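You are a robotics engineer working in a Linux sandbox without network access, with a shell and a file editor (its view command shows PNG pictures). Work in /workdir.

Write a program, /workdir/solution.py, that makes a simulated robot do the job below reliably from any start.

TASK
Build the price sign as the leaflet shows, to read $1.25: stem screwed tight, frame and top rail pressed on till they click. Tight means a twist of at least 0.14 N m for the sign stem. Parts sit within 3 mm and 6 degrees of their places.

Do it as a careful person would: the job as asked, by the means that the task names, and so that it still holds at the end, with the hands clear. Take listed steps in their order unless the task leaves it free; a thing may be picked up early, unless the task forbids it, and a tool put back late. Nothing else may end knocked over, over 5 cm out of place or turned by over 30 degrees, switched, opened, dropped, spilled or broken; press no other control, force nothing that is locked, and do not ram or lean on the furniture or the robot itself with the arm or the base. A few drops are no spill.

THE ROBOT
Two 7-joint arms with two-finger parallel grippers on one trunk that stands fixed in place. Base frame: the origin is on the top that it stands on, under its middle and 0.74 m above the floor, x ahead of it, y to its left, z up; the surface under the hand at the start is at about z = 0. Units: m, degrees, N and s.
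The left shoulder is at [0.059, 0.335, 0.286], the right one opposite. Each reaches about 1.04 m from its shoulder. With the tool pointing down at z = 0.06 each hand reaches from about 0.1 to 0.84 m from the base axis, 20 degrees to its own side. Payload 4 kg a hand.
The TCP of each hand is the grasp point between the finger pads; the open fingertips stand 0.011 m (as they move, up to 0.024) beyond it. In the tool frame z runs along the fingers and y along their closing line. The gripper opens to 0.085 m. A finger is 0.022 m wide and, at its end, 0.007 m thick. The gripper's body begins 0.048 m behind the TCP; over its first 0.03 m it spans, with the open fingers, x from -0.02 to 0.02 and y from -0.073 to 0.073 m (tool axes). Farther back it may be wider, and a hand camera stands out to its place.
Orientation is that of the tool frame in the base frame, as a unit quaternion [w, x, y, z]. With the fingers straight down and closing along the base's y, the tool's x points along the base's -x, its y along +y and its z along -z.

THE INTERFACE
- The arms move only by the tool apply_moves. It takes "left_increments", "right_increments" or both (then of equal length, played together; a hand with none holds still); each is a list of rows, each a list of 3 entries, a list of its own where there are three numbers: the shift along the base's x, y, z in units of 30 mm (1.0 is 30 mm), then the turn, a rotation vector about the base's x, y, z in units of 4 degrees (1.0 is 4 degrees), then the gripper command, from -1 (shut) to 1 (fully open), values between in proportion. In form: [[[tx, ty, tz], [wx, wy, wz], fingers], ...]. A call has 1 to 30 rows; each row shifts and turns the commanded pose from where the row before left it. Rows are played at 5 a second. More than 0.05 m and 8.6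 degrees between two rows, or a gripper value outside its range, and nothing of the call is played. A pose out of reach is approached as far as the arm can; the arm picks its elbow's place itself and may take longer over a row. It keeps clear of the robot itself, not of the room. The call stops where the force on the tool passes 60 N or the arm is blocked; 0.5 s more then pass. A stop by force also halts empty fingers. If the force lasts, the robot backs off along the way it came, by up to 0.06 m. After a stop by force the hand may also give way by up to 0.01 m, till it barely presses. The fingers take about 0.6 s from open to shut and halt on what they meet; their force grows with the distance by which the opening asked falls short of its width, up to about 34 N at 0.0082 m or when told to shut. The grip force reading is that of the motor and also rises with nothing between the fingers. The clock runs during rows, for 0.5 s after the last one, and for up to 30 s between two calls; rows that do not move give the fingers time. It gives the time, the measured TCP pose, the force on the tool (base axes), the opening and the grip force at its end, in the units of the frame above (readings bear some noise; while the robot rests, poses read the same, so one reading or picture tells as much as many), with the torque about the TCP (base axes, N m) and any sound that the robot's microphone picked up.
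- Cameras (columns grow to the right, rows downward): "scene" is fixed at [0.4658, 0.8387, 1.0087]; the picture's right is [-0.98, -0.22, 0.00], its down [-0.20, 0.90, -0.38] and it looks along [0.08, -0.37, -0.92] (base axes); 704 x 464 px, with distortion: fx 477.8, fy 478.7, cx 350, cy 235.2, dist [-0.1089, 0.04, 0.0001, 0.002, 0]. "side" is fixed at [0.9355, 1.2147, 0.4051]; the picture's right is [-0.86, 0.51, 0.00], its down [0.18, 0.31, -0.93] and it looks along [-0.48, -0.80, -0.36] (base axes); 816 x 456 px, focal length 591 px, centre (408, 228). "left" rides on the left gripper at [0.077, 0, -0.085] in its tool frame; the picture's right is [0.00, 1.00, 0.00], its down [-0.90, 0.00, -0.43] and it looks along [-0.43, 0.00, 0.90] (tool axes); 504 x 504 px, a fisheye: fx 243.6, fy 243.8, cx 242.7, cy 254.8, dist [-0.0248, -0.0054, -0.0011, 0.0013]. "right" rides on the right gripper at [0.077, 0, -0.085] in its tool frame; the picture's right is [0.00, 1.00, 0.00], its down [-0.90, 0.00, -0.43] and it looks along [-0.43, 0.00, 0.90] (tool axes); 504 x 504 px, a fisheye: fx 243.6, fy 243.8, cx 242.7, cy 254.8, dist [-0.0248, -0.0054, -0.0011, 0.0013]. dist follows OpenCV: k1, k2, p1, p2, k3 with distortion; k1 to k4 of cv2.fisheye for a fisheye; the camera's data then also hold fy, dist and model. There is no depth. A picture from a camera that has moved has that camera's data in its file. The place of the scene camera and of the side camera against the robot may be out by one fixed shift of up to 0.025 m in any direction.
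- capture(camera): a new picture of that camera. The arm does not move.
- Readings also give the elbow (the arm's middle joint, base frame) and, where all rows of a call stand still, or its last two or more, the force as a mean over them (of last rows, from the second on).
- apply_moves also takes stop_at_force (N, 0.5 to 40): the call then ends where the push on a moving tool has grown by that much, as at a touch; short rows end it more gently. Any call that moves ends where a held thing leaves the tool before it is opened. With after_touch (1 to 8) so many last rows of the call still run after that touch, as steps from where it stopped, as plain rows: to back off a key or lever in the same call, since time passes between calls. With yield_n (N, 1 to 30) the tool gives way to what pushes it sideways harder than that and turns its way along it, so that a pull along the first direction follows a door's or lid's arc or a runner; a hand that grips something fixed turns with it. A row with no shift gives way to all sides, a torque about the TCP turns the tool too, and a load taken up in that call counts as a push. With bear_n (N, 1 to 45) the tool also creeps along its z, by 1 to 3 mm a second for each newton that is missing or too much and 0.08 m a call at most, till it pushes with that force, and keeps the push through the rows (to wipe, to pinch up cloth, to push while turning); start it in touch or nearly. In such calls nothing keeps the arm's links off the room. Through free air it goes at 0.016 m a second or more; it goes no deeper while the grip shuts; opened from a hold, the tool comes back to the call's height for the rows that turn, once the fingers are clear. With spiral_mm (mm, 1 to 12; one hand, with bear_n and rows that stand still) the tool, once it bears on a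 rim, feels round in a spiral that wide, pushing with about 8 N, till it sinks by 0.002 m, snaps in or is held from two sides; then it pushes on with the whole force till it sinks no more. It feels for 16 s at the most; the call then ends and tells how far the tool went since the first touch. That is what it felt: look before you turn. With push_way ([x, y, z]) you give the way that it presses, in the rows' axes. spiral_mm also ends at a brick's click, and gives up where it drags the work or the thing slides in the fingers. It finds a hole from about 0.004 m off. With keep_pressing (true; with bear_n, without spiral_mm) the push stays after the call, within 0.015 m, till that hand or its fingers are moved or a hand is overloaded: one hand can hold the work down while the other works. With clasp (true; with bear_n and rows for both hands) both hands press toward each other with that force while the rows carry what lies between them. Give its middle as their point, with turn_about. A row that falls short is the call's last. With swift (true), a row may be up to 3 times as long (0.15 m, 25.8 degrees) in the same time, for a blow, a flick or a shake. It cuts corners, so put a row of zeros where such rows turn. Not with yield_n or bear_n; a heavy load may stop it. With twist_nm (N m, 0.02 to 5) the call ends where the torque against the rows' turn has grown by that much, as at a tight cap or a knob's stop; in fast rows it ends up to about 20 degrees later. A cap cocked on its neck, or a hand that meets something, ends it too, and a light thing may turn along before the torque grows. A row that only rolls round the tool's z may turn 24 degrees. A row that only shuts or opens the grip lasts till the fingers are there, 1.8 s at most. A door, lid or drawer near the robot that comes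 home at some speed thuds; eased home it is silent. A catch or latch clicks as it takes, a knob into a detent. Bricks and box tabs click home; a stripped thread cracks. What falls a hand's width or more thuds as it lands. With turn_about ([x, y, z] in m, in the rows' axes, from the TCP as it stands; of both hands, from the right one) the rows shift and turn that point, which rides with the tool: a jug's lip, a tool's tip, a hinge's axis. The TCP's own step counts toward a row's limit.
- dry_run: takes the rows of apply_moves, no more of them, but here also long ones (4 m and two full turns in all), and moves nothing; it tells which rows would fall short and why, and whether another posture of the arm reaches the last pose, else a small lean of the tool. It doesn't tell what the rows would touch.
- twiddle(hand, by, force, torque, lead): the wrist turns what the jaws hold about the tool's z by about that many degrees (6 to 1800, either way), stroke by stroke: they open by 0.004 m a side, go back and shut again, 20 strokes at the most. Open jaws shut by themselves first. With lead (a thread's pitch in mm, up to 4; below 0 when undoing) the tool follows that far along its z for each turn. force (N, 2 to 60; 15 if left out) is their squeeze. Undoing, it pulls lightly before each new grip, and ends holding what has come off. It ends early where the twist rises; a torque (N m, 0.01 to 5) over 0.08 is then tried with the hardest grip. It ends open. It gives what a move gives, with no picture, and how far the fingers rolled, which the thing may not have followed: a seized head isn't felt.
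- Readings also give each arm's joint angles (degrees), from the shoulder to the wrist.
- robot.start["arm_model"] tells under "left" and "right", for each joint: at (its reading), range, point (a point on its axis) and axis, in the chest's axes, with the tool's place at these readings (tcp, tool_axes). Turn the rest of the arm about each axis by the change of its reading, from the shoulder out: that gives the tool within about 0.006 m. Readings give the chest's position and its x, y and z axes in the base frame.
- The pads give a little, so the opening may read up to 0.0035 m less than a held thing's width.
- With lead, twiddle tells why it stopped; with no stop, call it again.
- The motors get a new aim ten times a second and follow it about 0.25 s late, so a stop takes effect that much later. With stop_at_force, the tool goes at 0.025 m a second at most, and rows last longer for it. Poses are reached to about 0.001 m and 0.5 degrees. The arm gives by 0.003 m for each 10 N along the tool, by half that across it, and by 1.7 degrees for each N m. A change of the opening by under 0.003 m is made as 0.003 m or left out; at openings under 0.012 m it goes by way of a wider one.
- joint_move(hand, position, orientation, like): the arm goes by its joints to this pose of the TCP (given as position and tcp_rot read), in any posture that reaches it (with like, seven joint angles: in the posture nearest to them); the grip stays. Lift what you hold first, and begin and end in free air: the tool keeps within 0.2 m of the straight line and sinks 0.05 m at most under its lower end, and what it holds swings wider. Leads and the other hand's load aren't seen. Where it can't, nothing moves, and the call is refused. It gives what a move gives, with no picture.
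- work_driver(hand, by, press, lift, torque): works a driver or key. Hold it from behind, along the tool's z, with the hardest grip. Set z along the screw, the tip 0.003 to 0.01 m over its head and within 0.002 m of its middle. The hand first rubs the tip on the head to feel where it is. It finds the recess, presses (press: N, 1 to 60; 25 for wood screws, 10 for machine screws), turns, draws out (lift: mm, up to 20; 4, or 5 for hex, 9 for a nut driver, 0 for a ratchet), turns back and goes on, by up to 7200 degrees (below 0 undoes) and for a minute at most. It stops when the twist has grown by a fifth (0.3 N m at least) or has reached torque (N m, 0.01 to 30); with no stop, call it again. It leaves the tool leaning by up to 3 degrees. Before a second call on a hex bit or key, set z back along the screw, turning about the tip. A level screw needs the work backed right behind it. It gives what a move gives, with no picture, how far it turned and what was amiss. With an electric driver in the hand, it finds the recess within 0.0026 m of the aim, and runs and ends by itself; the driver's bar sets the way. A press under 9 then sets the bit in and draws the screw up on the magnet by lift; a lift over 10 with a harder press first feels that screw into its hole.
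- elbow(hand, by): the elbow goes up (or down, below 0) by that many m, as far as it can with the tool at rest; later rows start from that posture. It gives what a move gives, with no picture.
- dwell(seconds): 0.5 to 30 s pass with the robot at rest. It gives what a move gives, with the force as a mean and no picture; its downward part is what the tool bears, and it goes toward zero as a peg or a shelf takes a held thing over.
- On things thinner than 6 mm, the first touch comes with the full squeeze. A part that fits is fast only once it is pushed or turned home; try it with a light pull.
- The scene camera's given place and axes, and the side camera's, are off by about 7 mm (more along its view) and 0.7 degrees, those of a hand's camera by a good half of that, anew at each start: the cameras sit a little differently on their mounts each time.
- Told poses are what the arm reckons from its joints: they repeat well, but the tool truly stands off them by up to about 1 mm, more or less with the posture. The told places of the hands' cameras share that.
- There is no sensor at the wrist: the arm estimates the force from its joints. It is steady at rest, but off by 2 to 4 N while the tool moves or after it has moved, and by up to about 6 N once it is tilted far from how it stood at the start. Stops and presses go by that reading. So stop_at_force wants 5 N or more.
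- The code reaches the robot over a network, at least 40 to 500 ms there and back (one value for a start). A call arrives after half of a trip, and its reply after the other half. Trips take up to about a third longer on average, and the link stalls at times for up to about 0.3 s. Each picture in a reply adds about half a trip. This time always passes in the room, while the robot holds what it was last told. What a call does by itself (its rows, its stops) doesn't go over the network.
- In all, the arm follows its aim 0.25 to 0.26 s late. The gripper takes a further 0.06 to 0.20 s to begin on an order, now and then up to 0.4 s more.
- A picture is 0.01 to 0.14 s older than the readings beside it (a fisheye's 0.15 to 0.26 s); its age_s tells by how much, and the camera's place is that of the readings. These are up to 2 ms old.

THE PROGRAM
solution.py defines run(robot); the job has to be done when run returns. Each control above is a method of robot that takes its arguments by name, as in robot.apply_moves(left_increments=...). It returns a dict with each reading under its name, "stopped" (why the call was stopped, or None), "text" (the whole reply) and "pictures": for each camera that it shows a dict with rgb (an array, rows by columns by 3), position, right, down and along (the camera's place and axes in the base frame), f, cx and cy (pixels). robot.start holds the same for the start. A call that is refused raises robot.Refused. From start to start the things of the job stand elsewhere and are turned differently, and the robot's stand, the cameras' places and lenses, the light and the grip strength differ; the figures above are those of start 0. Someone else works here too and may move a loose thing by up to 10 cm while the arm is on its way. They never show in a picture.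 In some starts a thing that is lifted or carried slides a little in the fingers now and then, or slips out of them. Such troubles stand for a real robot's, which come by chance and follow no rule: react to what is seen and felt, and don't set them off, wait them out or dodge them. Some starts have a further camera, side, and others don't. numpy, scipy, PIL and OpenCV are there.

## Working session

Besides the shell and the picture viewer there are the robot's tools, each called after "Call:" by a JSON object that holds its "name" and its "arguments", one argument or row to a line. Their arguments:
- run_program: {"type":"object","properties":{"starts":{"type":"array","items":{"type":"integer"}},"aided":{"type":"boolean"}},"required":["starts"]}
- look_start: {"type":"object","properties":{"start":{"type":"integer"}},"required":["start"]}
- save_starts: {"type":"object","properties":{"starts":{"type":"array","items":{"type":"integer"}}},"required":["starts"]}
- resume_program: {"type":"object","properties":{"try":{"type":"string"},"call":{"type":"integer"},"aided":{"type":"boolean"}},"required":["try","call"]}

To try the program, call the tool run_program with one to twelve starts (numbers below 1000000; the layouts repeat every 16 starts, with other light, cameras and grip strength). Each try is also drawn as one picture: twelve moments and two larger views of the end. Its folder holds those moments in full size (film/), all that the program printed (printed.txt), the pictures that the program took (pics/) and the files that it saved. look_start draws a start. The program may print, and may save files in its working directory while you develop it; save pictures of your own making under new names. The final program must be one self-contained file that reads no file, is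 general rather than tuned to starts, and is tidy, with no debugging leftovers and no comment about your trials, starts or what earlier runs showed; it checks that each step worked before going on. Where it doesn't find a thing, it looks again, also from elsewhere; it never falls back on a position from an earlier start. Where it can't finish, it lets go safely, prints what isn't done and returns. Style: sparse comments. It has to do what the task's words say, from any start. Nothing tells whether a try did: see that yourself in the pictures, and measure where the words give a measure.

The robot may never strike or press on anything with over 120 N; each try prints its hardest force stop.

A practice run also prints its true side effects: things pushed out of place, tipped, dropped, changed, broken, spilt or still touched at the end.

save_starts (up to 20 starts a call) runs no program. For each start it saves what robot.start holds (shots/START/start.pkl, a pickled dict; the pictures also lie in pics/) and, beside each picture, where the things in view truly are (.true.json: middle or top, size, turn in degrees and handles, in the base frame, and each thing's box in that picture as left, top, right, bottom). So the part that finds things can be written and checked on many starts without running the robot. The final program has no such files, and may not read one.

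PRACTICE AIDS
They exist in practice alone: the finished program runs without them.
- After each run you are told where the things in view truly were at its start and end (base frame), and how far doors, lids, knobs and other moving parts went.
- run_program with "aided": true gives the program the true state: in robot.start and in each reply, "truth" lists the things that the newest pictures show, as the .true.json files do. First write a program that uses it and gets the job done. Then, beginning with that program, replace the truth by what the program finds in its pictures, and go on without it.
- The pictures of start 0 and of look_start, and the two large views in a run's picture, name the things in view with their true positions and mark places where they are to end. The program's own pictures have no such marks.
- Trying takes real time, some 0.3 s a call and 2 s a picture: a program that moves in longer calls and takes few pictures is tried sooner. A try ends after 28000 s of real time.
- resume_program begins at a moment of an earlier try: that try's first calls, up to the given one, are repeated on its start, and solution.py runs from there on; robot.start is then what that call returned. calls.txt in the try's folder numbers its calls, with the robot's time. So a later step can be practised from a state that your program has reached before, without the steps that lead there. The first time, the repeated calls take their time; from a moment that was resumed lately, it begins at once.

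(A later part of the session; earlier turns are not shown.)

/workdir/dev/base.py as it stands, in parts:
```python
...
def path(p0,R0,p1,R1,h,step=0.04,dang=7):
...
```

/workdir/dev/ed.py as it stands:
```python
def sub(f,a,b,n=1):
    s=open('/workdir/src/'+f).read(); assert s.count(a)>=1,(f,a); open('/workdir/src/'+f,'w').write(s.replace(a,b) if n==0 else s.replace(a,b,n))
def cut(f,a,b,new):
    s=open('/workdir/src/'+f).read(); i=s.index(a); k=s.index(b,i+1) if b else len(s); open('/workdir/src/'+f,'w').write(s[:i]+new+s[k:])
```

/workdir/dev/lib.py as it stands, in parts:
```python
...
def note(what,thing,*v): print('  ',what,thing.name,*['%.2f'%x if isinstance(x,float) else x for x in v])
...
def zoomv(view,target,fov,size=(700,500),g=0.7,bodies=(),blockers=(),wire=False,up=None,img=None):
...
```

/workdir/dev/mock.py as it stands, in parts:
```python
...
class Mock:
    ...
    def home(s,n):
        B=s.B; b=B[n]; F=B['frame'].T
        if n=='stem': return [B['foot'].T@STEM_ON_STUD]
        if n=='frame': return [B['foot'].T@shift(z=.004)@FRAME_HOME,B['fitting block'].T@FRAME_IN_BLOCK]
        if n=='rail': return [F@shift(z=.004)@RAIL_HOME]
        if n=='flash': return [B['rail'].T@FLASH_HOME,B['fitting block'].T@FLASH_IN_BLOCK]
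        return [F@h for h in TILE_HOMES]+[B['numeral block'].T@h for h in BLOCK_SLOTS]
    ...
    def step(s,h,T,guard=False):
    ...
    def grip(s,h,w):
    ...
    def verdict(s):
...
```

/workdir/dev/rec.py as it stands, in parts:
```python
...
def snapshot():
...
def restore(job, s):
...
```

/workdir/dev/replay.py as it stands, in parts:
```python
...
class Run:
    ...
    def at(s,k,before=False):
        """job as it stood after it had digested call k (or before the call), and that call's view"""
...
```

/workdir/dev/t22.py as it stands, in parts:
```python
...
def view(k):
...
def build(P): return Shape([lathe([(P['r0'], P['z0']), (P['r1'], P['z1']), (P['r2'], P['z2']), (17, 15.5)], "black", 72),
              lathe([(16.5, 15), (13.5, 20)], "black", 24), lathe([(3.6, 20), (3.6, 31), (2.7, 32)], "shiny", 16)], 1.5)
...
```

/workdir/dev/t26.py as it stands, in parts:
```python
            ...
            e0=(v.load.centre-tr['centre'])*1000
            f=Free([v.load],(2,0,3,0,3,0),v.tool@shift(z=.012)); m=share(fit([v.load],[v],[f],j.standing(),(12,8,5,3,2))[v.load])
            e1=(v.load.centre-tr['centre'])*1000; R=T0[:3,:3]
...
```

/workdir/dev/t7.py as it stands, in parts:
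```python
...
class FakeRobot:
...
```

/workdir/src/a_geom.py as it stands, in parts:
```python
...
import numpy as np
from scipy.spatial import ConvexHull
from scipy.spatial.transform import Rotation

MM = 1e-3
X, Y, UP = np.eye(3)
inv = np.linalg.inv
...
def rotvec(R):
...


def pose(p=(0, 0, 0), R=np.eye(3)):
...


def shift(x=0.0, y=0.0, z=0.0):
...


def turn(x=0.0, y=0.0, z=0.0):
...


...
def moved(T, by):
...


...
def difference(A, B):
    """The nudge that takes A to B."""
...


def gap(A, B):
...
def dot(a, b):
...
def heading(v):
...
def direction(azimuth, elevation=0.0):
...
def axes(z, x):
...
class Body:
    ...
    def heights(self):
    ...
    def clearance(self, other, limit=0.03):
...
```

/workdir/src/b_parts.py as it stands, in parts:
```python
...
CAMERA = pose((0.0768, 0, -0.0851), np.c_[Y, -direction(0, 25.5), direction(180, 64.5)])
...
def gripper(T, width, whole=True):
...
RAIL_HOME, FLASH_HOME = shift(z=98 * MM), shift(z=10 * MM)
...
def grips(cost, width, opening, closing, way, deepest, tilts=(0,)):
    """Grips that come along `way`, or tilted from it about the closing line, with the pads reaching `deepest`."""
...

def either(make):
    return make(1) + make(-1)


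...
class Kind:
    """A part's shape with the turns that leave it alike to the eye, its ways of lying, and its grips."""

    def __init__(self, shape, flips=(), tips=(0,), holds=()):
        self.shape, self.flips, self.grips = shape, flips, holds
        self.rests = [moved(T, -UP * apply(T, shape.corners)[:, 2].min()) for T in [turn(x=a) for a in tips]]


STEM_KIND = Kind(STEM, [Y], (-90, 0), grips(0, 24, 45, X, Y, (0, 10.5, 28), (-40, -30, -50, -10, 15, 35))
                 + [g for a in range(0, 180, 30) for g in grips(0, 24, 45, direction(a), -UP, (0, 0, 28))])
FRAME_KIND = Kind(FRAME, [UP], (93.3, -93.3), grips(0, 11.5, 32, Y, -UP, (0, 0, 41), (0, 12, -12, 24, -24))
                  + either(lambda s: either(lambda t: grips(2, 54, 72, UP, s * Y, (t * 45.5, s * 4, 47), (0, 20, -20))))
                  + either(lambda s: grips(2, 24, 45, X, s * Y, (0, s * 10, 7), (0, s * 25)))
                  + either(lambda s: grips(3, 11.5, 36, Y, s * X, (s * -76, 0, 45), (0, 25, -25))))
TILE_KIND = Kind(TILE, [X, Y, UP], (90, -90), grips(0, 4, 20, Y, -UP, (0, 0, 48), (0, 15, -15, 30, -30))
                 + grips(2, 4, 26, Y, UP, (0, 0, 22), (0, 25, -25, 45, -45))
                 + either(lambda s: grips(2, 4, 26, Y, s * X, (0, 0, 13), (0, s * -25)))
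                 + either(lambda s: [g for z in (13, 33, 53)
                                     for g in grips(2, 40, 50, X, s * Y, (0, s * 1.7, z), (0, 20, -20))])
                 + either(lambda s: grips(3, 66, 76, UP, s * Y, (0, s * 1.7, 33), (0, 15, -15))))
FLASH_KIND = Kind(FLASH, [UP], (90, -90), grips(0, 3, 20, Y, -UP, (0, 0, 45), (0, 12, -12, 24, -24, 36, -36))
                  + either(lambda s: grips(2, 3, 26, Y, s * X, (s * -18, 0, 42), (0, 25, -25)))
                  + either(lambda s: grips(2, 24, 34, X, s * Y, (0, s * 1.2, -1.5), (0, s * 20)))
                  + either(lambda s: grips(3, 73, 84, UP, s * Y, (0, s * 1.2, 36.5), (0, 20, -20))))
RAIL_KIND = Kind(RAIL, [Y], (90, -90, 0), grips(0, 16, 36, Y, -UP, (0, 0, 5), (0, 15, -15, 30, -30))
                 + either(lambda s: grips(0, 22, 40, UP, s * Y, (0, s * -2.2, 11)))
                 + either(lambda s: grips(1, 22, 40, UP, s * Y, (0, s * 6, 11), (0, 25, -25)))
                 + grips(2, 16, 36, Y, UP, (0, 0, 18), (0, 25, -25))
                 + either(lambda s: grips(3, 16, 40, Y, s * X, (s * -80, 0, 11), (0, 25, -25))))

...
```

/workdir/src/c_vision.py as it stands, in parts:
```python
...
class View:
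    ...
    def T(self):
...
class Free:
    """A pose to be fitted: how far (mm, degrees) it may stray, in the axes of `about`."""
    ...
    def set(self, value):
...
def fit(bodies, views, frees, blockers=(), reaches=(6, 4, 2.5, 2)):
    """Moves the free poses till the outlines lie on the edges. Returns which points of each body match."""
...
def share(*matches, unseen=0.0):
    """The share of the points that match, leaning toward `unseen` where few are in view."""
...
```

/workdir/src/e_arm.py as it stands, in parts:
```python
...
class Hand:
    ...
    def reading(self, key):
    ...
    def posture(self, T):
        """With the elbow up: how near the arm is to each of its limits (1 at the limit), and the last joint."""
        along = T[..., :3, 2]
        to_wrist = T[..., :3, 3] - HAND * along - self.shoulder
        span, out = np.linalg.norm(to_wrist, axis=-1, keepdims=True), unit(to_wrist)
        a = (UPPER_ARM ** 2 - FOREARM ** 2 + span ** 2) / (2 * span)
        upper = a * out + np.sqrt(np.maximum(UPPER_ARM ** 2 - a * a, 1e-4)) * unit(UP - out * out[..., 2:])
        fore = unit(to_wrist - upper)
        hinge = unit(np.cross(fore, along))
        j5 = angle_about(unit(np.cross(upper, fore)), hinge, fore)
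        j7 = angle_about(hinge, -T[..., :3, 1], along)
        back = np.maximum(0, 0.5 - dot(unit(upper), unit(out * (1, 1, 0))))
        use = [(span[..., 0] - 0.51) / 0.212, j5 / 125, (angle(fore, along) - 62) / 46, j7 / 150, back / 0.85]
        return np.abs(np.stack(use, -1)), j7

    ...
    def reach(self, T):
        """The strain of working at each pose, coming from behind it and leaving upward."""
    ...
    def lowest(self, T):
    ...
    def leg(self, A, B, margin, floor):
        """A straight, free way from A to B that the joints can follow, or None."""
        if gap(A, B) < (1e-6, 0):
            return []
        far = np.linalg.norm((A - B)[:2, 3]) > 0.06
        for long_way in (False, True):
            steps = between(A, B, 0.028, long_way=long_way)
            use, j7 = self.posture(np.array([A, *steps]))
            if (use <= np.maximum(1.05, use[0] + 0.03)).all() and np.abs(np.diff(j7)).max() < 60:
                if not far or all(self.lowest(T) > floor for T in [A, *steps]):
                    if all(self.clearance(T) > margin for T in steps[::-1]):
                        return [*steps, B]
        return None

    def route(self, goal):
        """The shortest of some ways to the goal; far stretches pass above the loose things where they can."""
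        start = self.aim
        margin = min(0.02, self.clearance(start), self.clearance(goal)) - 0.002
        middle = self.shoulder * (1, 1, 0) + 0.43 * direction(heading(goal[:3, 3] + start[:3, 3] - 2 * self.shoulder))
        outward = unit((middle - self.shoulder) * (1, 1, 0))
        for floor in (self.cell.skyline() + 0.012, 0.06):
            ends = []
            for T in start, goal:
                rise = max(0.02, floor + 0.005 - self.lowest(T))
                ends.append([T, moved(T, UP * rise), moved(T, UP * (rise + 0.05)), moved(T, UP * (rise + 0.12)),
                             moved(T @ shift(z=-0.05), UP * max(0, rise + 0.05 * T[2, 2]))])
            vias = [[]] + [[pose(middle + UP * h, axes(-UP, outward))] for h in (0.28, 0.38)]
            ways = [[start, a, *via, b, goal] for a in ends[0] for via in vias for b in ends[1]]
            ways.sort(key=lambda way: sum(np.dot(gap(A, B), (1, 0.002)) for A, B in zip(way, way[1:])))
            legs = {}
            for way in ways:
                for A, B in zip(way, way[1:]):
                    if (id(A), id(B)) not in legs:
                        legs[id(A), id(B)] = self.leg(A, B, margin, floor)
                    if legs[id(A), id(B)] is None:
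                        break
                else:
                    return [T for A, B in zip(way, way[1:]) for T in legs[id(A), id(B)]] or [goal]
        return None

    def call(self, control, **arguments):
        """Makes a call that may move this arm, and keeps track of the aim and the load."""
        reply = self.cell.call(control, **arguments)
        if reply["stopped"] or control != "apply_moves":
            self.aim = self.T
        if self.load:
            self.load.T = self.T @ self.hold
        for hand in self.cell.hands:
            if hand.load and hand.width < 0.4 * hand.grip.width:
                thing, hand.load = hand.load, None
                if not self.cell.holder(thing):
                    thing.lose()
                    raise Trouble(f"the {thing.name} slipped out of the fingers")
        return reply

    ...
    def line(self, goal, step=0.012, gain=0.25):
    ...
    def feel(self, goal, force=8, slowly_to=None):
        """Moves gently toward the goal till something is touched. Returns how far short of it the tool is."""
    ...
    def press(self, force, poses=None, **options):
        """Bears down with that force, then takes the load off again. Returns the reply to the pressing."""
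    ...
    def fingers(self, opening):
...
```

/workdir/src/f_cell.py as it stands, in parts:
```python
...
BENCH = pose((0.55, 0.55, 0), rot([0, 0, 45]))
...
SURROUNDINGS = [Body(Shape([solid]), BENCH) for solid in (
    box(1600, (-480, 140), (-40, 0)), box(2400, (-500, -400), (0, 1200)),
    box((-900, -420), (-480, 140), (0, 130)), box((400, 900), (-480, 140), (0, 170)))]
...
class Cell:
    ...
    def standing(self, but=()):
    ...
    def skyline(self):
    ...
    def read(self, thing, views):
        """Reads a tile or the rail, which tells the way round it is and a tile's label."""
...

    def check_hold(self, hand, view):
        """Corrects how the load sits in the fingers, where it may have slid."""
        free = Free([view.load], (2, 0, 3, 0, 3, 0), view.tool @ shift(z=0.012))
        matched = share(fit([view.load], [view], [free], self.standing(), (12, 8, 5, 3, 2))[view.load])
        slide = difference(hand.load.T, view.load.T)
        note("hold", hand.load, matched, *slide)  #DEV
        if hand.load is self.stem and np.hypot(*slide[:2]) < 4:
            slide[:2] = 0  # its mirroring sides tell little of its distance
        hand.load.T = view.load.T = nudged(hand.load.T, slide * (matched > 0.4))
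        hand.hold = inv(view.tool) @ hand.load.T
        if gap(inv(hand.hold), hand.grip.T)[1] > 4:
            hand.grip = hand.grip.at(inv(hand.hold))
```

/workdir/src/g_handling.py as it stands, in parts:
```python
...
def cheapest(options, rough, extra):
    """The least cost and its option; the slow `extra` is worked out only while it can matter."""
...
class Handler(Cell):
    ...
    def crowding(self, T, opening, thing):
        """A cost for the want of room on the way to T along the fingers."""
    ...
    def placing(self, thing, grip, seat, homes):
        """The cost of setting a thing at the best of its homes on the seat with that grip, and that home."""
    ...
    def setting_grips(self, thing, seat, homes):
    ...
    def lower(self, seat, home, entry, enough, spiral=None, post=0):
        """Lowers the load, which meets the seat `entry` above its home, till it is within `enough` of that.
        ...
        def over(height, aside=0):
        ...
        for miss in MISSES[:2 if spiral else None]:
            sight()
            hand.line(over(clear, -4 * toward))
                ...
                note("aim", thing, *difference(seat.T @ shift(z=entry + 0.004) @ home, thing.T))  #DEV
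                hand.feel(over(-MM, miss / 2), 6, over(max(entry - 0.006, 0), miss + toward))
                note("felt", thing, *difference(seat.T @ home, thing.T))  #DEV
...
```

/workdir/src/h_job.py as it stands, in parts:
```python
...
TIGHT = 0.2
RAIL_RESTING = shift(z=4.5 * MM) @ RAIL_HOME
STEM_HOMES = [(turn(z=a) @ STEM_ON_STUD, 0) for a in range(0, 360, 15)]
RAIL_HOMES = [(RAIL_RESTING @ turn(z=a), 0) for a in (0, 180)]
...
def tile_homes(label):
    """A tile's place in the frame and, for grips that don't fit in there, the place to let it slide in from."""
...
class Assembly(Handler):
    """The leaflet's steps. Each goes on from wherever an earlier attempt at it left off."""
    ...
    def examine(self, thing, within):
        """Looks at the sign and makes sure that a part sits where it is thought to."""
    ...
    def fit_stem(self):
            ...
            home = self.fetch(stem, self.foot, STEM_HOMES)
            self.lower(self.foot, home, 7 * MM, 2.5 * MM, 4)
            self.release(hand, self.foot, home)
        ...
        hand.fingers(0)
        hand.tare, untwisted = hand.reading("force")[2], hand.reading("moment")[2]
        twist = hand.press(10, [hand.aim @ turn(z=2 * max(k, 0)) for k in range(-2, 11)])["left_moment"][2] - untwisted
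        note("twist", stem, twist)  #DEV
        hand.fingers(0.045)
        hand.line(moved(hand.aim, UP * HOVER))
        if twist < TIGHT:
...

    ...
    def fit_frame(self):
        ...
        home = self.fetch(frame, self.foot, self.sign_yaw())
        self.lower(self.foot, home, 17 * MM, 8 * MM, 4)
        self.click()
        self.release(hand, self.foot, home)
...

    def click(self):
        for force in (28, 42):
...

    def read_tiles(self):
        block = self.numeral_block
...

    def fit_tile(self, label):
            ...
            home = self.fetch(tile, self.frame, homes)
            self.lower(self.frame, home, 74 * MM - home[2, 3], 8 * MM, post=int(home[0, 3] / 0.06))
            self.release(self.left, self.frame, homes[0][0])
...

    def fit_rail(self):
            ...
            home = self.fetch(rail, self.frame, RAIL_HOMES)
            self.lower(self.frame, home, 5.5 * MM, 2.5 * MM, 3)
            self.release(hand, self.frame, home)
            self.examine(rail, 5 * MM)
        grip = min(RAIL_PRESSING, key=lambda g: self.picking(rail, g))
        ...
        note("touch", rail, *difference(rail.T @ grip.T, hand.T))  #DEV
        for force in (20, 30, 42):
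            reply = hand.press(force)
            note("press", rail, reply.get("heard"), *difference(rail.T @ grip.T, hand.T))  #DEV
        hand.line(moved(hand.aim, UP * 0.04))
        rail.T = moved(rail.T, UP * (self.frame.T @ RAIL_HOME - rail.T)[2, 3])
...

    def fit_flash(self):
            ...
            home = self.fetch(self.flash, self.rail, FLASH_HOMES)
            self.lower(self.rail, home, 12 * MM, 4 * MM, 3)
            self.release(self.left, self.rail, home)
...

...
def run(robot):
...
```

```bash
cd /workdir/dev; cat > t27.py <<'E'
from replay import *
r=Run('018_start15'); ims=[]
for k in (119,460):
    j,v=r.at(k,True); t=j.left.load
    ims.append(zoomv(v,v.load.centre,85 if k<200 else 60,(700,500),bodies=[v.load],blockers=j.standing(),up=-v.T[:3,1]))
    print(difference(np.eye(4),CAMERA@j.left.mount.T@inv(CAMERA)), (CAMERA@j.left.mount.T-CAMERA)[:3,3]*1000)
cv2.imwrite('/tmp/a.png',np.hstack(ims))
for s in (1,2,3,5,8):
    j,v=Run(f'018_start{s}').at(20); print(s,(CAMERA@j.left.mount.T-CAMERA)[:3,3]*1000,rotvec(j.left.mount.T[:3,:3]))
E
python t27.py
```

```text
[-4.05 -2.68  4.02 -0.23 -0.29  0.15] [-3.61 -2.81  4.41]
[-4.05 -2.68  4.02 -0.23 -0.29  0.15] [-3.61 -2.81  4.41]
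1 [ 2.55  0.65 -3.2 ] [0.03 0.   0.02]
2 [2.87 3.43 4.25] [ 0.29 -0.05 -0.13]
3 [0.61 2.92 3.73] [-0.34 -0.1  -0.16]
5 [ 0.63  1.1  -4.09] [0.32 0.27 0.14]
8 [ 1.65  1.55 -5.86] [ 0.   -0.37 -0.02]
```

View /tmp/a.png

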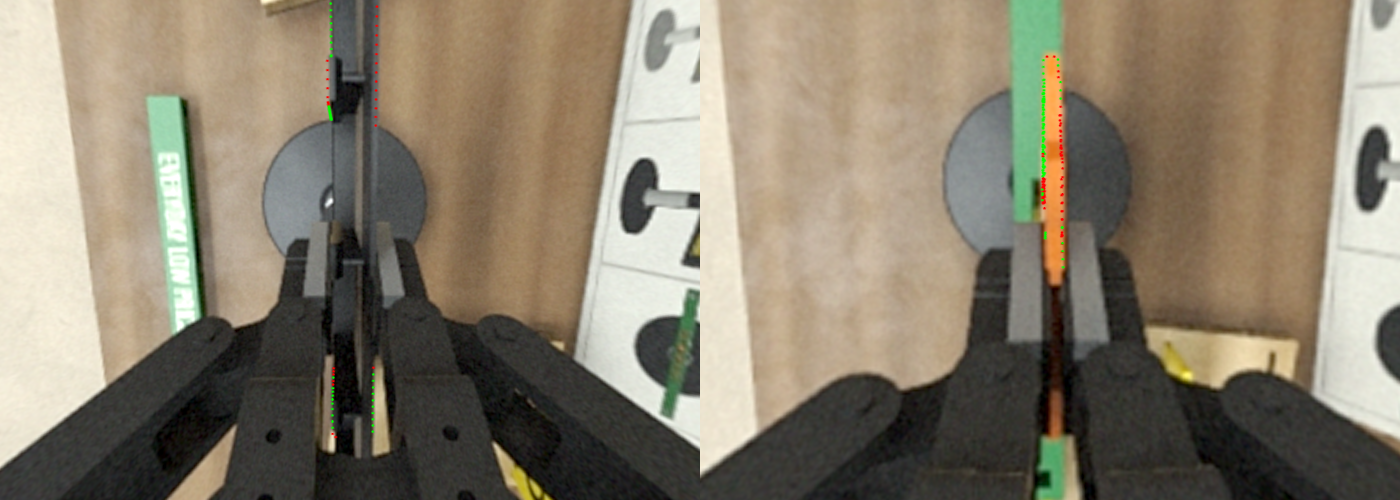

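```bash
cd /workdir/dev; sed -i 's/f=Free(\[v.load\],(2,0,3,0,3,0)/f=Free([v.load],(2,.8,3,.6,3,.4)/' t26.py; OMP_NUM_THREADS=1 python t26.py 018_start15 018_start1 018_start3 018_start8| awk '{k=$2 $3; if (k!=p) print; p=k}' | sed -E 's/doubt \[[^]]*\]//' | cut -c1-140
```

```text
  28 stem     0.78 slide [-0.   1.4  1.2  0.1]  err0 [-0.9  0.4 -1.4] err1 [-0.9  1.5 -0.3]
  77 stem     0.82 slide [-0.2  2.5 -0.1  0.2]  err0 [ 0.7  0.2 -0.3] err1 [ 0.7  2.7 -0.4]
  80 stem     0.77 slide [-0.2  2.6 -0.1  0.2]  err0 [0.7 0.7 0.3] err1 [0.7 3.2 0.3]
 119 frame    0.96 slide [ 0.6 -0.1 -0.6 -0.9]  err0 [ 1.4 -0.1  0.4] err1 [ 1.1  0.  -0.1]
 122 frame    0.95 slide [ 0.8 -0.3 -0.3 -0.8]  err0 [ 0.8 -0.5  0.7] err1 [ 0.8 -0.4  0.4]
 147 tile $   0.86 slide [ 0.6  0.1  0.2 -0.5]  err0 [ 0.9 -0.4  0.5] err1 [ 1.1 -0.2  0.7]
 343 tile 1.  0.90 slide [ 0.3  0.1  0.1 -0.3]  err0 [ 1.1 -0.1 -0. ] err1 [ 1.2 -0.   0.1]
 367 tile 2   0.86 slide [ 0.3  0.   0.3 -0.2]  err0 [0.6 0.3 0.2] err1 [0.8 0.3 0.4]
 393 tile 5   0.84 slide [-0.1 -0.2  0.1  0.1]  err0 [ 0.3 -0.7  0. ] err1 [ 0.2 -0.9  0.2]
 420 rail     0.90 slide [ 0.5 -1.3 -0.  -0.2]  err0 [-1.8 -0.9  0.5] err1 [-1.3 -2.2  0.5]
 423 rail     0.92 slide [ 0.5 -1.3 -0.1 -0.2]  err0 [-1.9 -0.6  0.8] err1 [-1.4 -1.9  0.7]
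 460 flash    0.78 slide [-0.6  0.3  0.8  0.6]  err0 [ 0.2 -0.5 -0.4] err1 [ 0.  -0.3  0.4]
 463 flash    0.89 slide [-0.7  0.2  0.8  0.7]  err0 [ 0.3 -0.4 -0.4] err1 [ 0.1 -0.3  0.4]
018_start1
  27 stem     0.67 slide [ 0.   0.6 -0.4  0. ]  err0 [-0.6 -0.9  0.7] err1 [-0.5 -0.3  0.3]
  51 stem     0.78 slide [ 0.1  1.3 -0.   0.1]  err0 [ 1.  -0.1 -0.5] err1 [ 1.1  1.6 -0.5]
  54 stem     0.79 slide [-0.1  2.5 -0.1  0.1]  err0 [0.8 0.4 0. ] err1 [ 0.8  3.  -0.1]
  92 frame    0.94 slide [-0.4  0.1 -0.9 -0.4]  err0 [ 1.2 -0.4  0.4] err1 [ 0.4 -0.3 -0.5]
  95 frame    0.91 slide [-0.3  0.  -0.7 -0.4]  err0 [ 1.5 -0.6  0.8] err1 [ 0.8 -0.5  0.1]
 121 tile $   0.88 slide [ 0.8  0.  -0.9 -1.1]  err0 [ 1.3 -0.6  0.6] err1 [ 1.5 -0.6 -0.3]
 146 tile 1.  0.92 slide [ 0.2  0.1  0.1 -0.3]  err0 [ 0.  -1.3 -0.2] err1 [ 0.  -1.2 -0.1]
 170 tile 2   0.93 slide [ 0.5 -0.2 -0.3 -0.7]  err0 [ 0.3 -0.4  0.5] err1 [ 0.5 -0.5  0.2]
 195 tile 5   0.90 slide [ 0.6 -0.1 -0.5 -0.9]  err0 [ 0.4 -0.5  0.2] err1 [ 0.6 -0.5 -0.3]
 222 rail     0.82 slide [ 0.9 -0.9 -0.  -0.1]  err0 [-1.6 -1.   0.9] err1 [-0.7 -1.9  0.8]
 225 rail     0.89 slide [ 1.  -0.9 -0.1 -0.1]  err0 [-1.1 -0.2  1.4] err1 [-0.2 -1.1  1.4]
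 264 flash    0.96 slide [ 0.2  0.6 -0.   0.1]  err0 [ 0.2 -0.5  0.1] err1 [ 0.4 -0.2  0. ]
018_start3
  29 stem     0.69 slide [ 0.2  0.7 -0.5 -0.1]  err0 [-0.8 -0.4  1.5] err1 [-0.7 -0.2  1. ]
  52 stem     0.84 slide [-0.1  2.   0.1  0.4]  err0 [ 1.5 -0.7 -0.4] err1 [ 1.6  1.1 -0.3]
  55 stem     0.81 slide [-0.2  1.8  0.2  0.4]  err0 [ 1.4 -0.7 -0.2] err1 [ 1.4  0.8 -0. ]
  94 frame    0.90 slide [ 0.4 -0.2 -0.8  0.4]  err0 [-1.2 -0.6  0.3] err1 [-0.5 -0.6 -0.5]
 121 tile $   0.82 slide [ 1.2  0.1  1.  -0.6]  err0 [-0.9 -0.6  0.4] err1 [-0.1 -0.5  1.4]
 145 tile 1.  0.90 slide [ 1.2 -0.   0.4 -0.8]  err0 [-0.7 -1.5 -0. ] err1 [ 0.  -1.5  0.3]
 169 tile 2   0.90 slide [ 0.8 -0.1  0.4 -0.4]  err0 [-0.3 -1.4  0.3] err1 [ 0.2 -1.4  0.6]
 194 tile 5   0.70 slide [ 1.6  0.5  0.8 -1.1]  err0 [-0.6 -0.9 -0.5] err1 [ 0.3 -0.5  0.3]
 220 rail     0.92 slide [ 0.  -0.7 -0.1 -0.1]  err0 [-0.6 -0.5  0.9] err1 [-0.6 -1.2  0.8]
 223 rail     0.93 slide [ 0.  -0.6 -0.1 -0.1]  err0 [-0.7 -0.1  0.4] err1 [-0.7 -0.7  0.3]
 259 flash    0.95 slide [ 0.9 -0.4  1.1  0.2]  err0 [-1.9 -0.8 -0.1] err1 [-0.9 -1.   1.1]
 262 flash    0.96 slide [ 0.8 -0.3  1.1  0.2]  err0 [-1.1 -0.6  0.3] err1 [-0.2 -0.7  1.4]
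018_start8
  27 stem     0.60 slide [ 0.  -0.8  2.3 -0.3]  err0 [-0.3 -0.2 -2. ] err1 [-0.4 -0.   0.3]
  47 stem     0.69 slide [ 0.2  2.5  0.7 -0. ]  err0 [-1.4 -0.  -0.9] err1 [-1.2  2.8 -0.3]
  50 stem     0.50 slide [ 0.1 -1.2 -2.9 -0.1]  err0 [-0.1 -0.4 -0.7] err1 [ 0.  -3.  -3.6]
  86 frame    0.89 slide [-0.5 -0.2 -1.2  0.7]  err0 [-0.4  0.4  0.2] err1 [-0.3  0.5 -0.9]
  89 frame    0.91 slide [-0.5 -0.2 -1.1  0.8]  err0 [-0.2  0.2 -0.3] err1 [ 0.   0.2 -1.4]
 115 tile $   0.87 slide [ 1.1 -0.1 -0.3 -0.8]  err0 [-1.5  0.1  0. ] err1 [-0.9  0.1 -0.2]
 150 tile 1.  0.93 slide [ 1.1 -0.1 -0.2 -0.5]  err0 [-1.7  0.5  0.3] err1 [-0.8  0.5  0.1]
 174 tile 2   0.92 slide [ 0.8  0.  -0.6 -0.5]  err0 [-1.3 -0.  -0.3] err1 [-0.7 -0.  -0.9]
 198 tile 5   0.29 slide [ 1.7 -0.5 -1.1 -1.9]  err0 [-1.3  0.3  0.3] err1 [-0.7 -0.2 -0.8]
 224 rail     0.91 slide [-0.3  0.  -0.4  0.2]  err0 [ 0.7 -0.3  0.8] err1 [ 0.4 -0.2  0.3]
 227 rail     0.90 slide [-0.2  0.  -0.4  0.4]  err0 [ 0.6 -0.2  0.2] err1 [ 0.5 -0.2 -0.2]
 265 flash    0.96 slide [ 1.   0.   0.1 -0.3]  err0 [-2.  -0.3  0.9] err1 [-1.1 -0.3  0.9]
```

```bash
cd /workdir/dev; cat > fix1.py <<'E'
from ed import *
cut('f_cell.py','    def check_hold',None,'''    def check_hold(self, hand, view):
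        """Corrects how the load sits in the fingers, where it has clearly slid."""
        free = Free([view.load], (2, 0.8, 3, 0.6, 3, 0.4), view.tool @ shift(z=0.012))
        matched = share(fit([view.load], [view], [free], self.standing(), (12, 8, 5, 3, 2))[view.load])
        note("hold", hand.load, matched, *free.value)  #DEV
        slide = free.value * (1, 0, 1, 0, 1, 0)
        free.set(slide * (matched > 0.55 and np.linalg.norm(slide) > (4 if hand.load is self.stem else 2.8)))
        hand.load.T, hand.hold = view.load.T, inv(view.tool) @ view.load.T
        if gap(inv(hand.hold), hand.grip.T)[1] > 4:
            hand.grip = hand.grip.at(inv(hand.hold))
''')
sub('e_arm.py','j7 / 150','j7 / 165')
sub('h_job.py','RAIL_RESTING = shift(z=4.5 * MM) @ RAIL_HOME','RAIL_RESTING = shift(z=1.5 * MM) @ RAIL_HOME')
sub('h_job.py','''        hand.tare, untwisted = hand.reading("force")[2], hand.reading("moment")[2]
        twist = hand.press(10, [hand.aim @ turn(z=2 * max(k, 0)) for k in range(-2, 11)])["left_moment"][2] - untwisted
        note("twist", stem, twist)  #DEV
        hand.fingers(0.045)
''','''        hand.tare = hand.reading("force")[2]
        twist = hand.press(10, [hand.aim @ turn(z=2 * max(k, 0)) for k in range(-2, 11)])["left_moment"][2]
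        hand.fingers(0.045)
        twist -= hand.reading("moment")[2]
        note("twist", stem, twist)  #DEV
''')
sub('h_job.py','self.lower(self.foot, home, 7 * MM, 2.5 * MM, 4)','self.lower(self.foot, home, 7 * MM, 3 * MM, 4)')
sub('h_job.py','self.lower(self.foot, home, 17 * MM, 8 * MM, 4)\n        self.click()','self.lower(self.foot, home, 17 * MM, 9 * MM, 4)\n        self.click(28, 42)')
cut('h_job.py','    def click(self):','    def read_tiles','''    def click(self, *forces):
        """Presses down, harder each time, till a click is heard."""
        for force in forces:
            reply = self.left.press(force)
            note("press", self.frame, reply.get("heard"), reply["left_position"][2] / MM)  #DEV
            if reply.get("heard"):
                return

''')
sub('h_job.py','74 * MM - home[2, 3], 8 * MM, post','74 * MM - home[2, 3], 10 * MM, post')
sub('h_job.py','self.lower(self.frame, home, 5.5 * MM, 2.5 * MM, 3)','self.lower(self.frame, home, 8.5 * MM, 4 * MM, 3)')
sub('h_job.py','self.examine(rail, 5 * MM)','self.examine(rail, 6 * MM)')
cut('h_job.py','        for force in (20, 30, 42):','        hand.line(moved(hand.aim, UP * 0.04))','        self.click(20, 30, 42)\n')
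sub('h_job.py','12 * MM, 4 * MM, 3)','12 * MM, 6.5 * MM, 3)')
sub('g_handling.py','hand.feel(over(-MM, miss / 2)','hand.feel(over(-2 * MM, miss / 2)')
E
python fix1.py
cat > drop.py <<'E'
"""Lets one of my part models fall among the others (own MuJoCo scene)."""
import mujoco, numpy as np
from scipy.spatial.transform import Rotation
def fall(body,others,bench,v=(0,0,0),w=(0,0,0),mu=.6,density=1200):
    meshes=[]
    def geoms(b):
        out=''
        for s in b.shape.solids:
            c=s.corners
            if np.ptp(c,axis=0).min()<.0005: continue
            meshes.append('<mesh name="m%d" vertex="%s"/>'%(len(meshes),' '.join('%.5f'%x for x in c.ravel()))); out+='<geom type="mesh" mesh="m%d"/>'%(len(meshes)-1)
        return out
    def at(T): return 'pos="%s" quat="%s"'%(' '.join(map(str,T[:3,3])),' '.join(map(str,np.roll(Rotation.from_matrix(T[:3,:3]).as_quat(),1))))
    world=''.join('<body %s>%s</body>'%(at(o.T),geoms(o)) for o in others)
    world+='<body %s><geom type="box" size=".9 .31 .02" pos="0 -.17 -.02"/></body>'%at(bench)+'<body %s><freejoint/>%s</body>'%(at(body.T),geoms(body))
    m=mujoco.MjModel.from_xml_string(f'<mujoco><option timestep="0.001" cone="elliptic" integrator="implicitfast"><flag multiccd="enable"/></option><default><geom solref="0.004 1" friction="{mu} .002 .0004" condim="6" density="{density}"/></default><asset>{"".join(meshes)}</asset><worldbody>{world}</worldbody></mujoco>')
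    d=mujoco.MjData(m); d.qvel[:3]=v; d.qvel[3:]=w
    for k in range(30):
        mujoco.mj_step(m,d,100)
        if d.qpos[2]<-.2 or (k>3 and np.abs(d.qvel).max()<.01): break
    T=np.eye(4); T[:3,3]=d.qpos[:3]; T[:3,:3]=Rotation.from_quat(np.roll(d.qpos[3:],-1)).as_matrix(); return T
E
cat > t28.py <<'E'
"""collect carry paths from the mock, then drops along them"""
from mock import *
from drop import fall
k0=[int(a) for a in sys.argv[1:]]
for k in k0:
    m=Mock(k); lib.note=lambda *a: None; path=[]; step=m.step
    def rec(h,T,guard=False):
        n=m.held[h]; p0=m.T[h][:3,3]; r=step(h,T,guard)
        if n: path.append((n,{a:b.T.copy() for a,b in m.B.items()},(T[:3,3]-p0)/.2,m.over(n)))
        return r
    m.step=rec; t0=time.time(); run(m); print(k,m.verdict(),m.n,len(path),'%.0f s'%(time.time()-t0),flush=True)
    pickle.dump(path,open(f'/tmp/path{k}.pkl','wb'))
E
(OMP_NUM_THREADS=1 python t28.py 0 1 2 3 4 5 6 7 > /tmp/p0.txt 2>&1 &); OMP_NUM_THREADS=1 timeout 570 python t28.py 8 9 10 11 12 13 14 15 > /tmp/p1.txt 2>&1; cat /tmp/p0.txt /tmp/p1.txt
```

```text
  MOCK BUMP left rail 210
The sign is built.
0 [] 240 494 75 s
  MOCK BUMP left rail 231
The sign is built.
1 [] 261 524 82 s
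  MOCK BUMP left rail 218
The sign is built.
2 [] 248 534 123 s
  MOCK BUMP left rail 229
The sign is built.
3 [] 259 520 90 s
  MOCK BUMP left rail 222
The sign is built.
4 [] 252 544 140 s
  MOCK BUMP left rail 221
The sign is built.
8 [] 251 517 122 s
Trouble: the left arm has no free way
  MOCK BUMP left rail 213
The sign is built.
9 [] 243 524 100 s
  MOCK BUMP left rail 211
The sign is built.
10 [] 241 510 85 s
  MOCK BUMP left rail 228
The sign is built.
11 [] 258 545 86 s
  MOCK BUMP left rail 229
The sign is built.
12 [] 259 531 85 s
Trouble: the tile 5 can't be gripped where it is
Trouble: the tile 5 can't be gripped where it is
Trouble: the tile 5 can't be gripped where it is
Trouble: the tile 5 can't be gripped where it is
Trouble: the tile 5 can't be gripped where it is
Not done: put tile 5 in; press the rail on; put the flash in
13 ['rail', 'flash', '5'] 206 316 89 s
```

```bash
cd /workdir/dev; sleep 100; cat /tmp/p0.txt | tail -9; sed -i "s/F@shift(z=.004)@RAIL_HOME/F@shift(z=.0012)@RAIL_HOME/" mock.py; (OMP_NUM_THREADS=1 python mock.py 9 > /tmp/m9.txt 2>&1 &) ; OMP_NUM_THREADS=1 python mock.py 13; grep -n -B8 -m1 TROUBLE /tmp/mock_13.txt; grep snags /tmp/mock_13.txt; sleep 20; cat /tmp/m9.txt; grep -n -B4 -m1 TROUBLE /tmp/mock_9.txt
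```

```text
  MOCK BUMP left rail 222
The sign is built.
4 [] 252 544 140 s
  MOCK BUMP left rail 213
The sign is built.
5 [] 243 505 85 s
  MOCK BUMP left rail 210
The sign is built.
6 [] 240 493 76 s
== 13
Trouble: the tile 5 can't be gripped where it is
Trouble: the tile 5 can't be gripped where it is
Trouble: the tile 5 can't be gripped where it is
Trouble: the tile 5 can't be gripped where it is
Trouble: the tile 5 can't be gripped where it is
Not done: put tile 5 in; press the rail on; put the flash in
   BAD ['rail', 'flash', '5'] calls 206 pics 63 sim 503 cpu 86
117-#148 felt tile 2 0.00 -0.00 -0.00 -0.00 -0.00 -0.00
118-#149 follow foot 0.98 -0.02 0.12 0.00 0.00 0.00 -0.02
119-#154 follow foot 1.00 -0.11 -1.01 0.00 0.00 0.00 -0.01
120-#154 adjust tile 2 0.91 0.51 0.00 -0.46 -0.00 -0.08 0.00
121-#154 read tile 2 2 0.97 0.59 0.55
122-#156 follow numeral block 0.96 0.85 -0.50 0.00 0.00 0.00 -0.02
123-#156 adjust tile 5 0.89 -0.01 -0.12 0.00 0.52 -0.00 0.03
124-#156 read tile 5 5 0.98 0.72 0.50
125:#156 TROUBLE foot the tile 5 can't be gripped where it is
#56 snags frame 1 0
== 9
Trouble: the left arm has no free way
  MOCK BUMP left rail 213
The sign is built.
   OK [] calls 243 pics 61 sim 550 cpu 104
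138-#180 follow rail 1.00 -0.26 0.00 -0.03 0.00 -0.00 -0.00
139-#180 read rail rail 1.00 0.99 0.42
140-#183 follow rail 1.00 -0.05 0.00 0.31 -0.00 -0.06 0.00
141-#186 grip rail 22.00 0.00 0.00 0.50 -0.00 0.00 -0.00
142:#188 TROUBLE foot the left arm has no free way
```

```bash
cd /workdir/dev; cat > t29.py <<'E'
from mock import *
k=int(sys.argv[1]); m=Mock(k); j=Assembly(m)
class Stop(Exception): pass
def note(what,*a):
    if what=='TROUBLE': raise Stop
lib.note=note
try: j.build()
except Stop: pass
exec(open('/workdir/dev/rec.py').read().split('def snapshot')[1].split('def restore')[0].join(['def snapshot','']))
JOB=j; pickle.dump((snapshot(),j.reply),open(f'/tmp/snap{k}.pkl','wb'))
E
(OMP_NUM_THREADS=1 python t29.py 9 &) ; OMP_NUM_THREADS=1 python t29.py 13; sleep 30; cat > t30.py <<'E'
from replay import *
def load(k):
    st,rep=pickle.load(open(f'/tmp/snap{k}.pkl','rb')); j=Assembly(FakeRobot(rep)); restore(j,st); return j
j=load(13); t=next(t for t in j.tiles if t.label=='5'); homes=tile_homes('5'); on=j.setting_grips(t,j.frame,homes)
print(j.foot.T[:3,3],heading(j.frame.T[:3,0]),t.T[:3,3],heading(t.T[:3,0]))
for i,g in enumerate(t.kind.grips[:10]):
    T=t.T@g.T; c=j.left.reach(T)
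    room={o.__dict__.get('name','surr'):min(gripper(T@shift(z=-b),g.opening).clearance(o,.012) for b in (0,.015,.04))*1000 for o in [SURROUNDINGS[0],*j.standing([t])]}
    print(i,g.T[:3,2],'%.2f'%c,on.get(g),{a:round(float(b),1) for a,b in room.items() if b<11})
j=load(9); h=j.left; print(h.aim,h.posture(h.aim),h.load.name); home=j.placing(j.rail,h.grip,j.frame,RAIL_HOMES); print(home); G=j.frame.T@shift(z=.035)@home[1]@inv(h.hold); print(G,h.posture(G),h.clearance(G),h.clearance(h.aim))
E
python t30.py
```

```text
Trouble: the tile 5 can't be gripped where it is
Trouble: the left arm has no free way
[0.56 0.46 0.  ] -120.20112686530321 [0.45 0.38 0.01] -145.44449583319445
0 [ 0.  0. -1.] 0.09 0.39708904852466825 {'frame': 3.4, 'tile 2': -6.6}
1 [ 0.  0. -1.] 1.08 0.9096848603487953 {'frame': -2.0}
2 [-0.26  0.   -0.97] inf 0.6391727288894857 {'frame': 9.8}
3 [-0.26  0.   -0.97] inf 0.8791957010901832 {}
4 [ 0.26  0.   -0.97] 0.00 0.6389442454647645 {'frame': -12.2, 'tile 1.': -2.4, 'tile 2': -17.9}
5 [ 0.26  0.   -0.97] 1.21 1.3333130440012315 {'frame': -12.2, 'tile 2': 6.9}
6 [-0.5   0.   -0.87] inf 1.140168787394134 {}
7 [-0.5   0.   -0.87] inf 1.0438647434834292 {}
8 [ 0.5   0.   -0.87] 0.07 1.4564891862495664 {'frame': -18.1, 'tile 1.': -13.7, 'tile 2': -15.9, 'tile $': 4.7, 'stem': 9.7}
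9 [ 0.5   0.   -0.87] inf 2.239229150021708 {'frame': -18.1, 'tile 1.': 6.5, 'tile 2': -10.6}
[[ 0.97  0.24  0.    0.66]
 [ 0.24 -0.97  0.    0.69]
 [ 0.    0.   -1.    0.1 ]
 [ 0.    0.    0.    1.  ]] (array([0.95, 0.  , 0.46, 0.1 , 0.  ]), np.float64(16.816549350692824)) rail
(np.float64(2.070480790704086), array([[-1. , -0. ,  0. ,  0. ],
       [ 0. , -1. ,  0. ,  0. ],
       [ 0. ,  0. ,  1. ,  0.1],
       [ 0. ,  0. ,  0. ,  1. ]]))
[[-0.71  0.    0.7   0.49]
 [-0.7   0.   -0.71  0.59]
 [ 0.   -1.    0.    0.22]
 [ 0.    0.    0.    1.  ]] (array([0.08, 0.57, 0.84, 0.72, 0.  ]), np.float64(-118.08336256827528)) 0.02550000000005198 0.014299999999999431
```

```bash
cd /workdir/dev; cat > t31.py <<'E'
"""drops along the carry paths"""
from mock import *
from drop import fall
import collections
rng=np.random.default_rng(0); out=[]; C=collections.Counter()
for k in range(16):
    path=pickle.load(open(f'/tmp/path{k}.pkl','rb')); m=Mock(k)
    for n in dict.fromkeys(p[0] for p in path):
        P=[p for p in path if p[0]==n and np.linalg.norm(p[2])>.01 and (p[3] is None or p[3]>.016) and Body(m.B[n].shape,p[1][n]).heights[0]>.006]
        for _ in range(2 if n.startswith('tile') else 3):
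            _,Ts,v,z=P[rng.integers(len(P))]
            for a,T in Ts.items(): m.B[a].T=T
            T=fall(m.B[n],[b for a,b in m.B.items() if a!=n],BENCH,v+rng.normal(size=3)*.03,rng.normal(size=3)*.8,mu=rng.uniform(.4,.9))
            b=Body(m.B[n].shape,T); lo=b.heights[0]; thin=abs(T[2,1]) if n!='stem' else 1-abs(T[2,2])
            cls='floor' if lo<-.01 else ('bench' if lo<.001 else 'raised')+(' flat' if thin>.99 else ' edge' if thin<.1 else ' lean')
            C[n[:4],cls]+=1; out.append((k,n,{**Ts,n:T},cls))
pickle.dump(out,open('/workdir/dev/drops.pkl','wb'))
for a in sorted(C): print(a,C[a])
E
time OMP_NUM_THREADS=1 python t31.py
```

```text
Traceback (most recent call last):
  File "/workdir/dev/t31.py", line 7, in <module>
    path=pickle.load(open(f'/tmp/path{k}.pkl','rb')); m=Mock(k)
                     ~~~~^^^^^^^^^^^^^^^^^^^^^^^^^^
FileNotFoundError: [Errno 2] No such file or directory: '/tmp/path14.pkl'

real	0m14.724s
user	0m13.993s
sys	0m0.277s
```

```bash
cd /workdir/dev; ls /tmp/path*; (OMP_NUM_THREADS=1 python t28.py 14 &) ; OMP_NUM_THREADS=1 python t28.py 15; sleep 15; time OMP_NUM_THREADS=1 python t31.py
```

```text
/tmp/path0.pkl
/tmp/path1.pkl
/tmp/path10.pkl
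/tmp/path11.pkl
/tmp/path12.pkl
/tmp/path13.pkl
/tmp/path2.pkl
/tmp/path3.pkl
/tmp/path4.pkl
/tmp/path5.pkl
/tmp/path6.pkl
/tmp/path7.pkl
/tmp/path8.pkl
/tmp/path9.pkl
  MOCK BUMP left rail 210
The sign is built.
15 [] 240 468 81 s
  MOCK BUMP left rail 213
The sign is built.
14 [] 243 500 85 s
('flas', 'bench flat') 12
('flas', 'bench lean') 16
('flas', 'floor') 2
('flas', 'raised edge') 7
('flas', 'raised flat') 8
('fram', 'bench edge') 5
('fram', 'bench flat') 4
('fram', 'bench lean') 18
('fram', 'floor') 2
('fram', 'raised edge') 14
('fram', 'raised flat') 4
('fram', 'raised lean') 1
('rail', 'bench edge') 8
('rail', 'bench flat') 30
('rail', 'bench lean') 4
('rail', 'floor') 1
('rail', 'raised edge') 2
('stem', 'bench edge') 1
('stem', 'bench flat') 38
('stem', 'bench lean') 4
('stem', 'raised lean') 5
('tile', 'bench edge') 4
('tile', 'bench flat') 27
('tile', 'bench lean') 23
('tile', 'floor') 1
('tile', 'raised edge') 46
('tile', 'raised flat') 19
('tile', 'raised lean') 6
real	0m17.832s
user	0m16.906s
sys	0m0.310s
```

```bash
cd /workdir/dev; cat > fix2.py <<'E'
from ed import *
sub('a_geom.py','from scipy.spatial import ConvexHull\n','from scipy.sparse.csgraph import dijkstra\nfrom scipy.spatial import ConvexHull\n')
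cut('e_arm.py','    def route(self, goal):','    def call(self','''    def route(self, goal):
        """The shortest way to the goal by some stops; far stretches pass above the loose things where they can."""
        start = self.aim
        margin = min(0.02, self.clearance(start), self.clearance(goal)) - 0.002
        outward = direction(heading(goal[:3, 3] + start[:3, 3] - 2 * self.shoulder))
        middles = [self.shoulder * (1, 1, 0) + 0.43 * outward + UP * h for h in (0.28, 0.38)]
        for floor in (self.cell.skyline() + 0.012, 0.06):
            stops = [start, goal, *[pose(p, R) for p in middles for R in (axes(-UP, outward), start[:3, :3], goal[:3, :3])]]
            for T in start, goal:
                rise = max(0.02, floor + 0.005 - self.lowest(T))
                stops += [moved(T, UP * (rise + more)) for more in (0, 0.05, 0.12)]
                stops.append(moved(T @ shift(z=-0.05), UP * max(0, rise + 0.05 * T[2, 2])))
            lengths, legs = np.array([[np.dot(gap(A, B), (1, 0.002)) + 0.01 for B in stops] for A in stops]), {}
            while (before := dijkstra(lengths, indices=0, return_predecessors=True)[1])[1] >= 0:
                way = [1]
                while way[0]:
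                    way.insert(0, before[way[0]])
                for a, b in zip(way, way[1:]):
                    if (a, b) not in legs:
                        legs[a, b] = self.leg(stops[a], stops[b], margin, floor)
                    if legs[a, b] is None:
                        lengths[a, b] = np.inf
                        break
                else:
                    return [T for pair in zip(way, way[1:]) for T in legs[pair]]
        return None

''')
sub('e_arm.py','''        if gap(A, B) < (1e-6, 0):
            return []
''','')
sub('b_parts.py','def either(make):','''def all_round(cost, closing, x, y, z):
    """Grips from all sides on the two faces of a box (mm) that lie across the closing line."""
    low, high = np.transpose([(-s / 2, s / 2) if np.isscalar(s) else s for s in (x, y, z)])
    size, found = high - low, []
    for way in np.r_[np.eye(3), -np.eye(3)][np.tile(closing, 2) == 0]:
        depth, across = abs(size @ way), np.abs(np.cross(closing, way))
        for aside in np.unique(np.array([-1, 0, 1]) * max(0, size @ across / 2 - 11)):
            deepest = (low + high) / 2 + across * aside + way * (min(depth - 0.3, 14) - depth / 2)
            width = size @ closing
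            found += grips(cost + abs(aside) / 60, width, min(width + 12, 85), closing, way, deepest,
                           (0, 15, -15, 30, -30, 45, -45, 60, -60))
    return found


def either(make):''')
sub('b_parts.py','''    """A part's shape with the turns that leave it alike to the eye, its ways of lying, and its grips."""

    def __init__(self, shape, flips=(), tips=(0,), holds=()):
        self.shape, self.flips, self.grips = shape, flips, holds
''','''    """A part's shape, the turns that leave it alike to the eye, its ways of lying, and its usual and rare grips."""

    def __init__(self, shape, flips=(), tips=(0,), usual=(), rare=()):
        self.shape, self.flips, self.grips, self.rare_grips = shape, flips, usual, rare
''')
sub('b_parts.py','''direction(a), -UP, (0, 0, 28))])''','''direction(a), -UP, (0, 0, 28))],
                 [g.at(turn(z=a) @ g.T) for a in range(0, 180, 15) for g in all_round(3, X, 24, 24, (0, 56))])''')
sub('b_parts.py','''(s * -76, 0, 45), (0, 25, -25))))''','''(s * -76, 0, 45), (0, 25, -25))),
                  all_round(3, Y, 201, 11.5, (20, 28)) + all_round(3, X, 24, 20, (0, 20)) + all_round(3, Y, 10, 11.5, (28, 74))
                  + either(lambda s: all_round(3, UP, sorted((s * 40, s * 51)), 11.5, (20, 74))
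                           + all_round(3, Y, sorted((s * 40, s * 51)), 11.5, (28, 74))
                           + all_round(4, Y, sorted((s * 89.5, s * 100.5)), 11.5, (20, 98))
                           + all_round(4, X, sorted((s * 89.5, s * 100.5)), 11.5, (76, 98))))''')
sub('b_parts.py','''(0, s * 1.7, 33), (0, 15, -15))))''','''(0, s * 1.7, 33), (0, 15, -15))),
                 all_round(3, Y, 40, 4, (0, 66)) + all_round(3, X, 40, 4, (0, 66)) + all_round(4, UP, 40, 4, (0, 66)))''')
sub('b_parts.py','''(0, s * 1.2, 36.5), (0, 20, -20))))''','''(0, s * 1.2, 36.5), (0, 20, -20))),
                  all_round(3, Y, 56, 3, (24, 66)) + all_round(3, Y, 24, 3, (0, 30)) + all_round(3, X, 24, 3, (-8, 7))
                  + all_round(4, UP, 10, 3, (0, 73)))''')
sub('b_parts.py','''(s * -80, 0, 11), (0, 25, -25))))''','''(s * -80, 0, 11), (0, 25, -25))),
                 [g for x in (-70, 0, 70) for closing in (Y, UP) for g in all_round(3, closing, (x - 34, x + 34), 16, (0, 22))])''')
E
python fix2.py
cat > t32.py <<'E'
"""first-grip coverage over simulated drops"""
from mock import *
import collections
lib.note=lambda *a: None
D=pickle.load(open('/workdir/dev/drops.pkl','rb')); M={}
def scene(i):
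    k,n,Ts,cls=D[i]
    if k not in M: M[k]=Mock(k)
    j=Assembly(M[k]); j.right.aim=j.right.waiting; j.surveys=1
    for t,a in zip(j.tiles,[a for a in Ts if a.startswith('tile')]): t.name=a; t.label=a[5:]
    for t in j.things: t.lost=False; t.T=Ts[t.name]
    t=next(t for t in j.things if t.name==n); t.seat=None; t.fallen=t.askew=t.way_known=True
    return j,t
def best(j,t,G,own):
    T=t.T@np.array([g.T for g in G]); rough=j.left.reach(T)+[g.cost for g in G]
    return cheapest(G,rough,lambda g:j.crowding(t.T@g.T,g.opening,own))
if __name__=='__main__':
    C=collections.Counter(); bad=[]; part=int(sys.argv[1])
    for i in range(part,len(D),2):
        if D[i][3]=='floor': continue
        j,t=scene(i); t0=time.time(); r='usual' if best(j,t,t.kind.grips,t)[1] else 'rare' if best(j,t,t.kind.rare_grips,None)[1] else 'none'
        C[t.name[:4],r]+=1
        if r=='none': bad.append((i,t.name,D[i][3],round(time.time()-t0)))
    print(sorted(C.items())); print(bad)
    if part: print([len(k.rare_grips) for k in (STEM_KIND,FRAME_KIND,TILE_KIND,FLASH_KIND,RAIL_KIND)])
E
(OMP_NUM_THREADS=1 python t32.py 0 &) ; time OMP_NUM_THREADS=1 python t32.py 1; sleep 10
```

```text
[(('flas', 'none'), 6), (('flas', 'rare'), 5), (('flas', 'usual'), 17), (('fram', 'rare'), 1), (('fram', 'usual'), 29), (('rail', 'rare'), 3), (('rail', 'usual'), 12), (('stem', 'rare'), 15), (('stem', 'usual'), 1), (('tile', 'none'), 5), (('tile', 'rare'), 4), (('tile', 'usual'), 53)]
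[(33, 'tile 5', 'bench flat', 1), (39, 'flash', 'bench lean', 0), (59, 'flash', 'bench lean', 0), (77, 'flash', 'bench lean', 0), (91, 'tile 2', 'bench lean', 0), (117, 'flash', 'bench flat', 0), (119, 'flash', 'bench lean', 0), (239, 'flash', 'bench lean', 0), (267, 'tile $', 'bench lean', 0), (281, 'tile 1.', 'bench lean', 0), (283, 'tile 2', 'bench flat', 1)]
[2592, 1224, 504, 576, 864]
[(('flas', 'none'), 2), (('flas', 'rare'), 2), (('flas', 'usual'), 11), (('fram', 'usual'), 16), (('rail', 'none'), 2), (('rail', 'rare'), 3), (('rail', 'usual'), 24), (('stem', 'none'), 3), (('stem', 'rare'), 28), (('stem', 'usual'), 1), (('tile', 'none'), 3), (('tile', 'rare'), 3), (('tile', 'usual'), 57)]
[(16, 'rail', 'bench lean', 0), (18, 'flash', 'bench flat', 0), (26, 'tile $', 'bench edge', 1), (38, 'flash', 'bench lean', 0), (106, 'tile $', 'bench lean', 1), (174, 'rail', 'bench lean', 0), (242, 'stem', 'bench flat', 1), (272, 'stem', 'bench flat', 1), (274, 'stem', 'bench flat', 1), (304, 'tile 5', 'bench lean', 1)]
real	0m14.949s
user	0m14.551s
sys	0m0.183s
```

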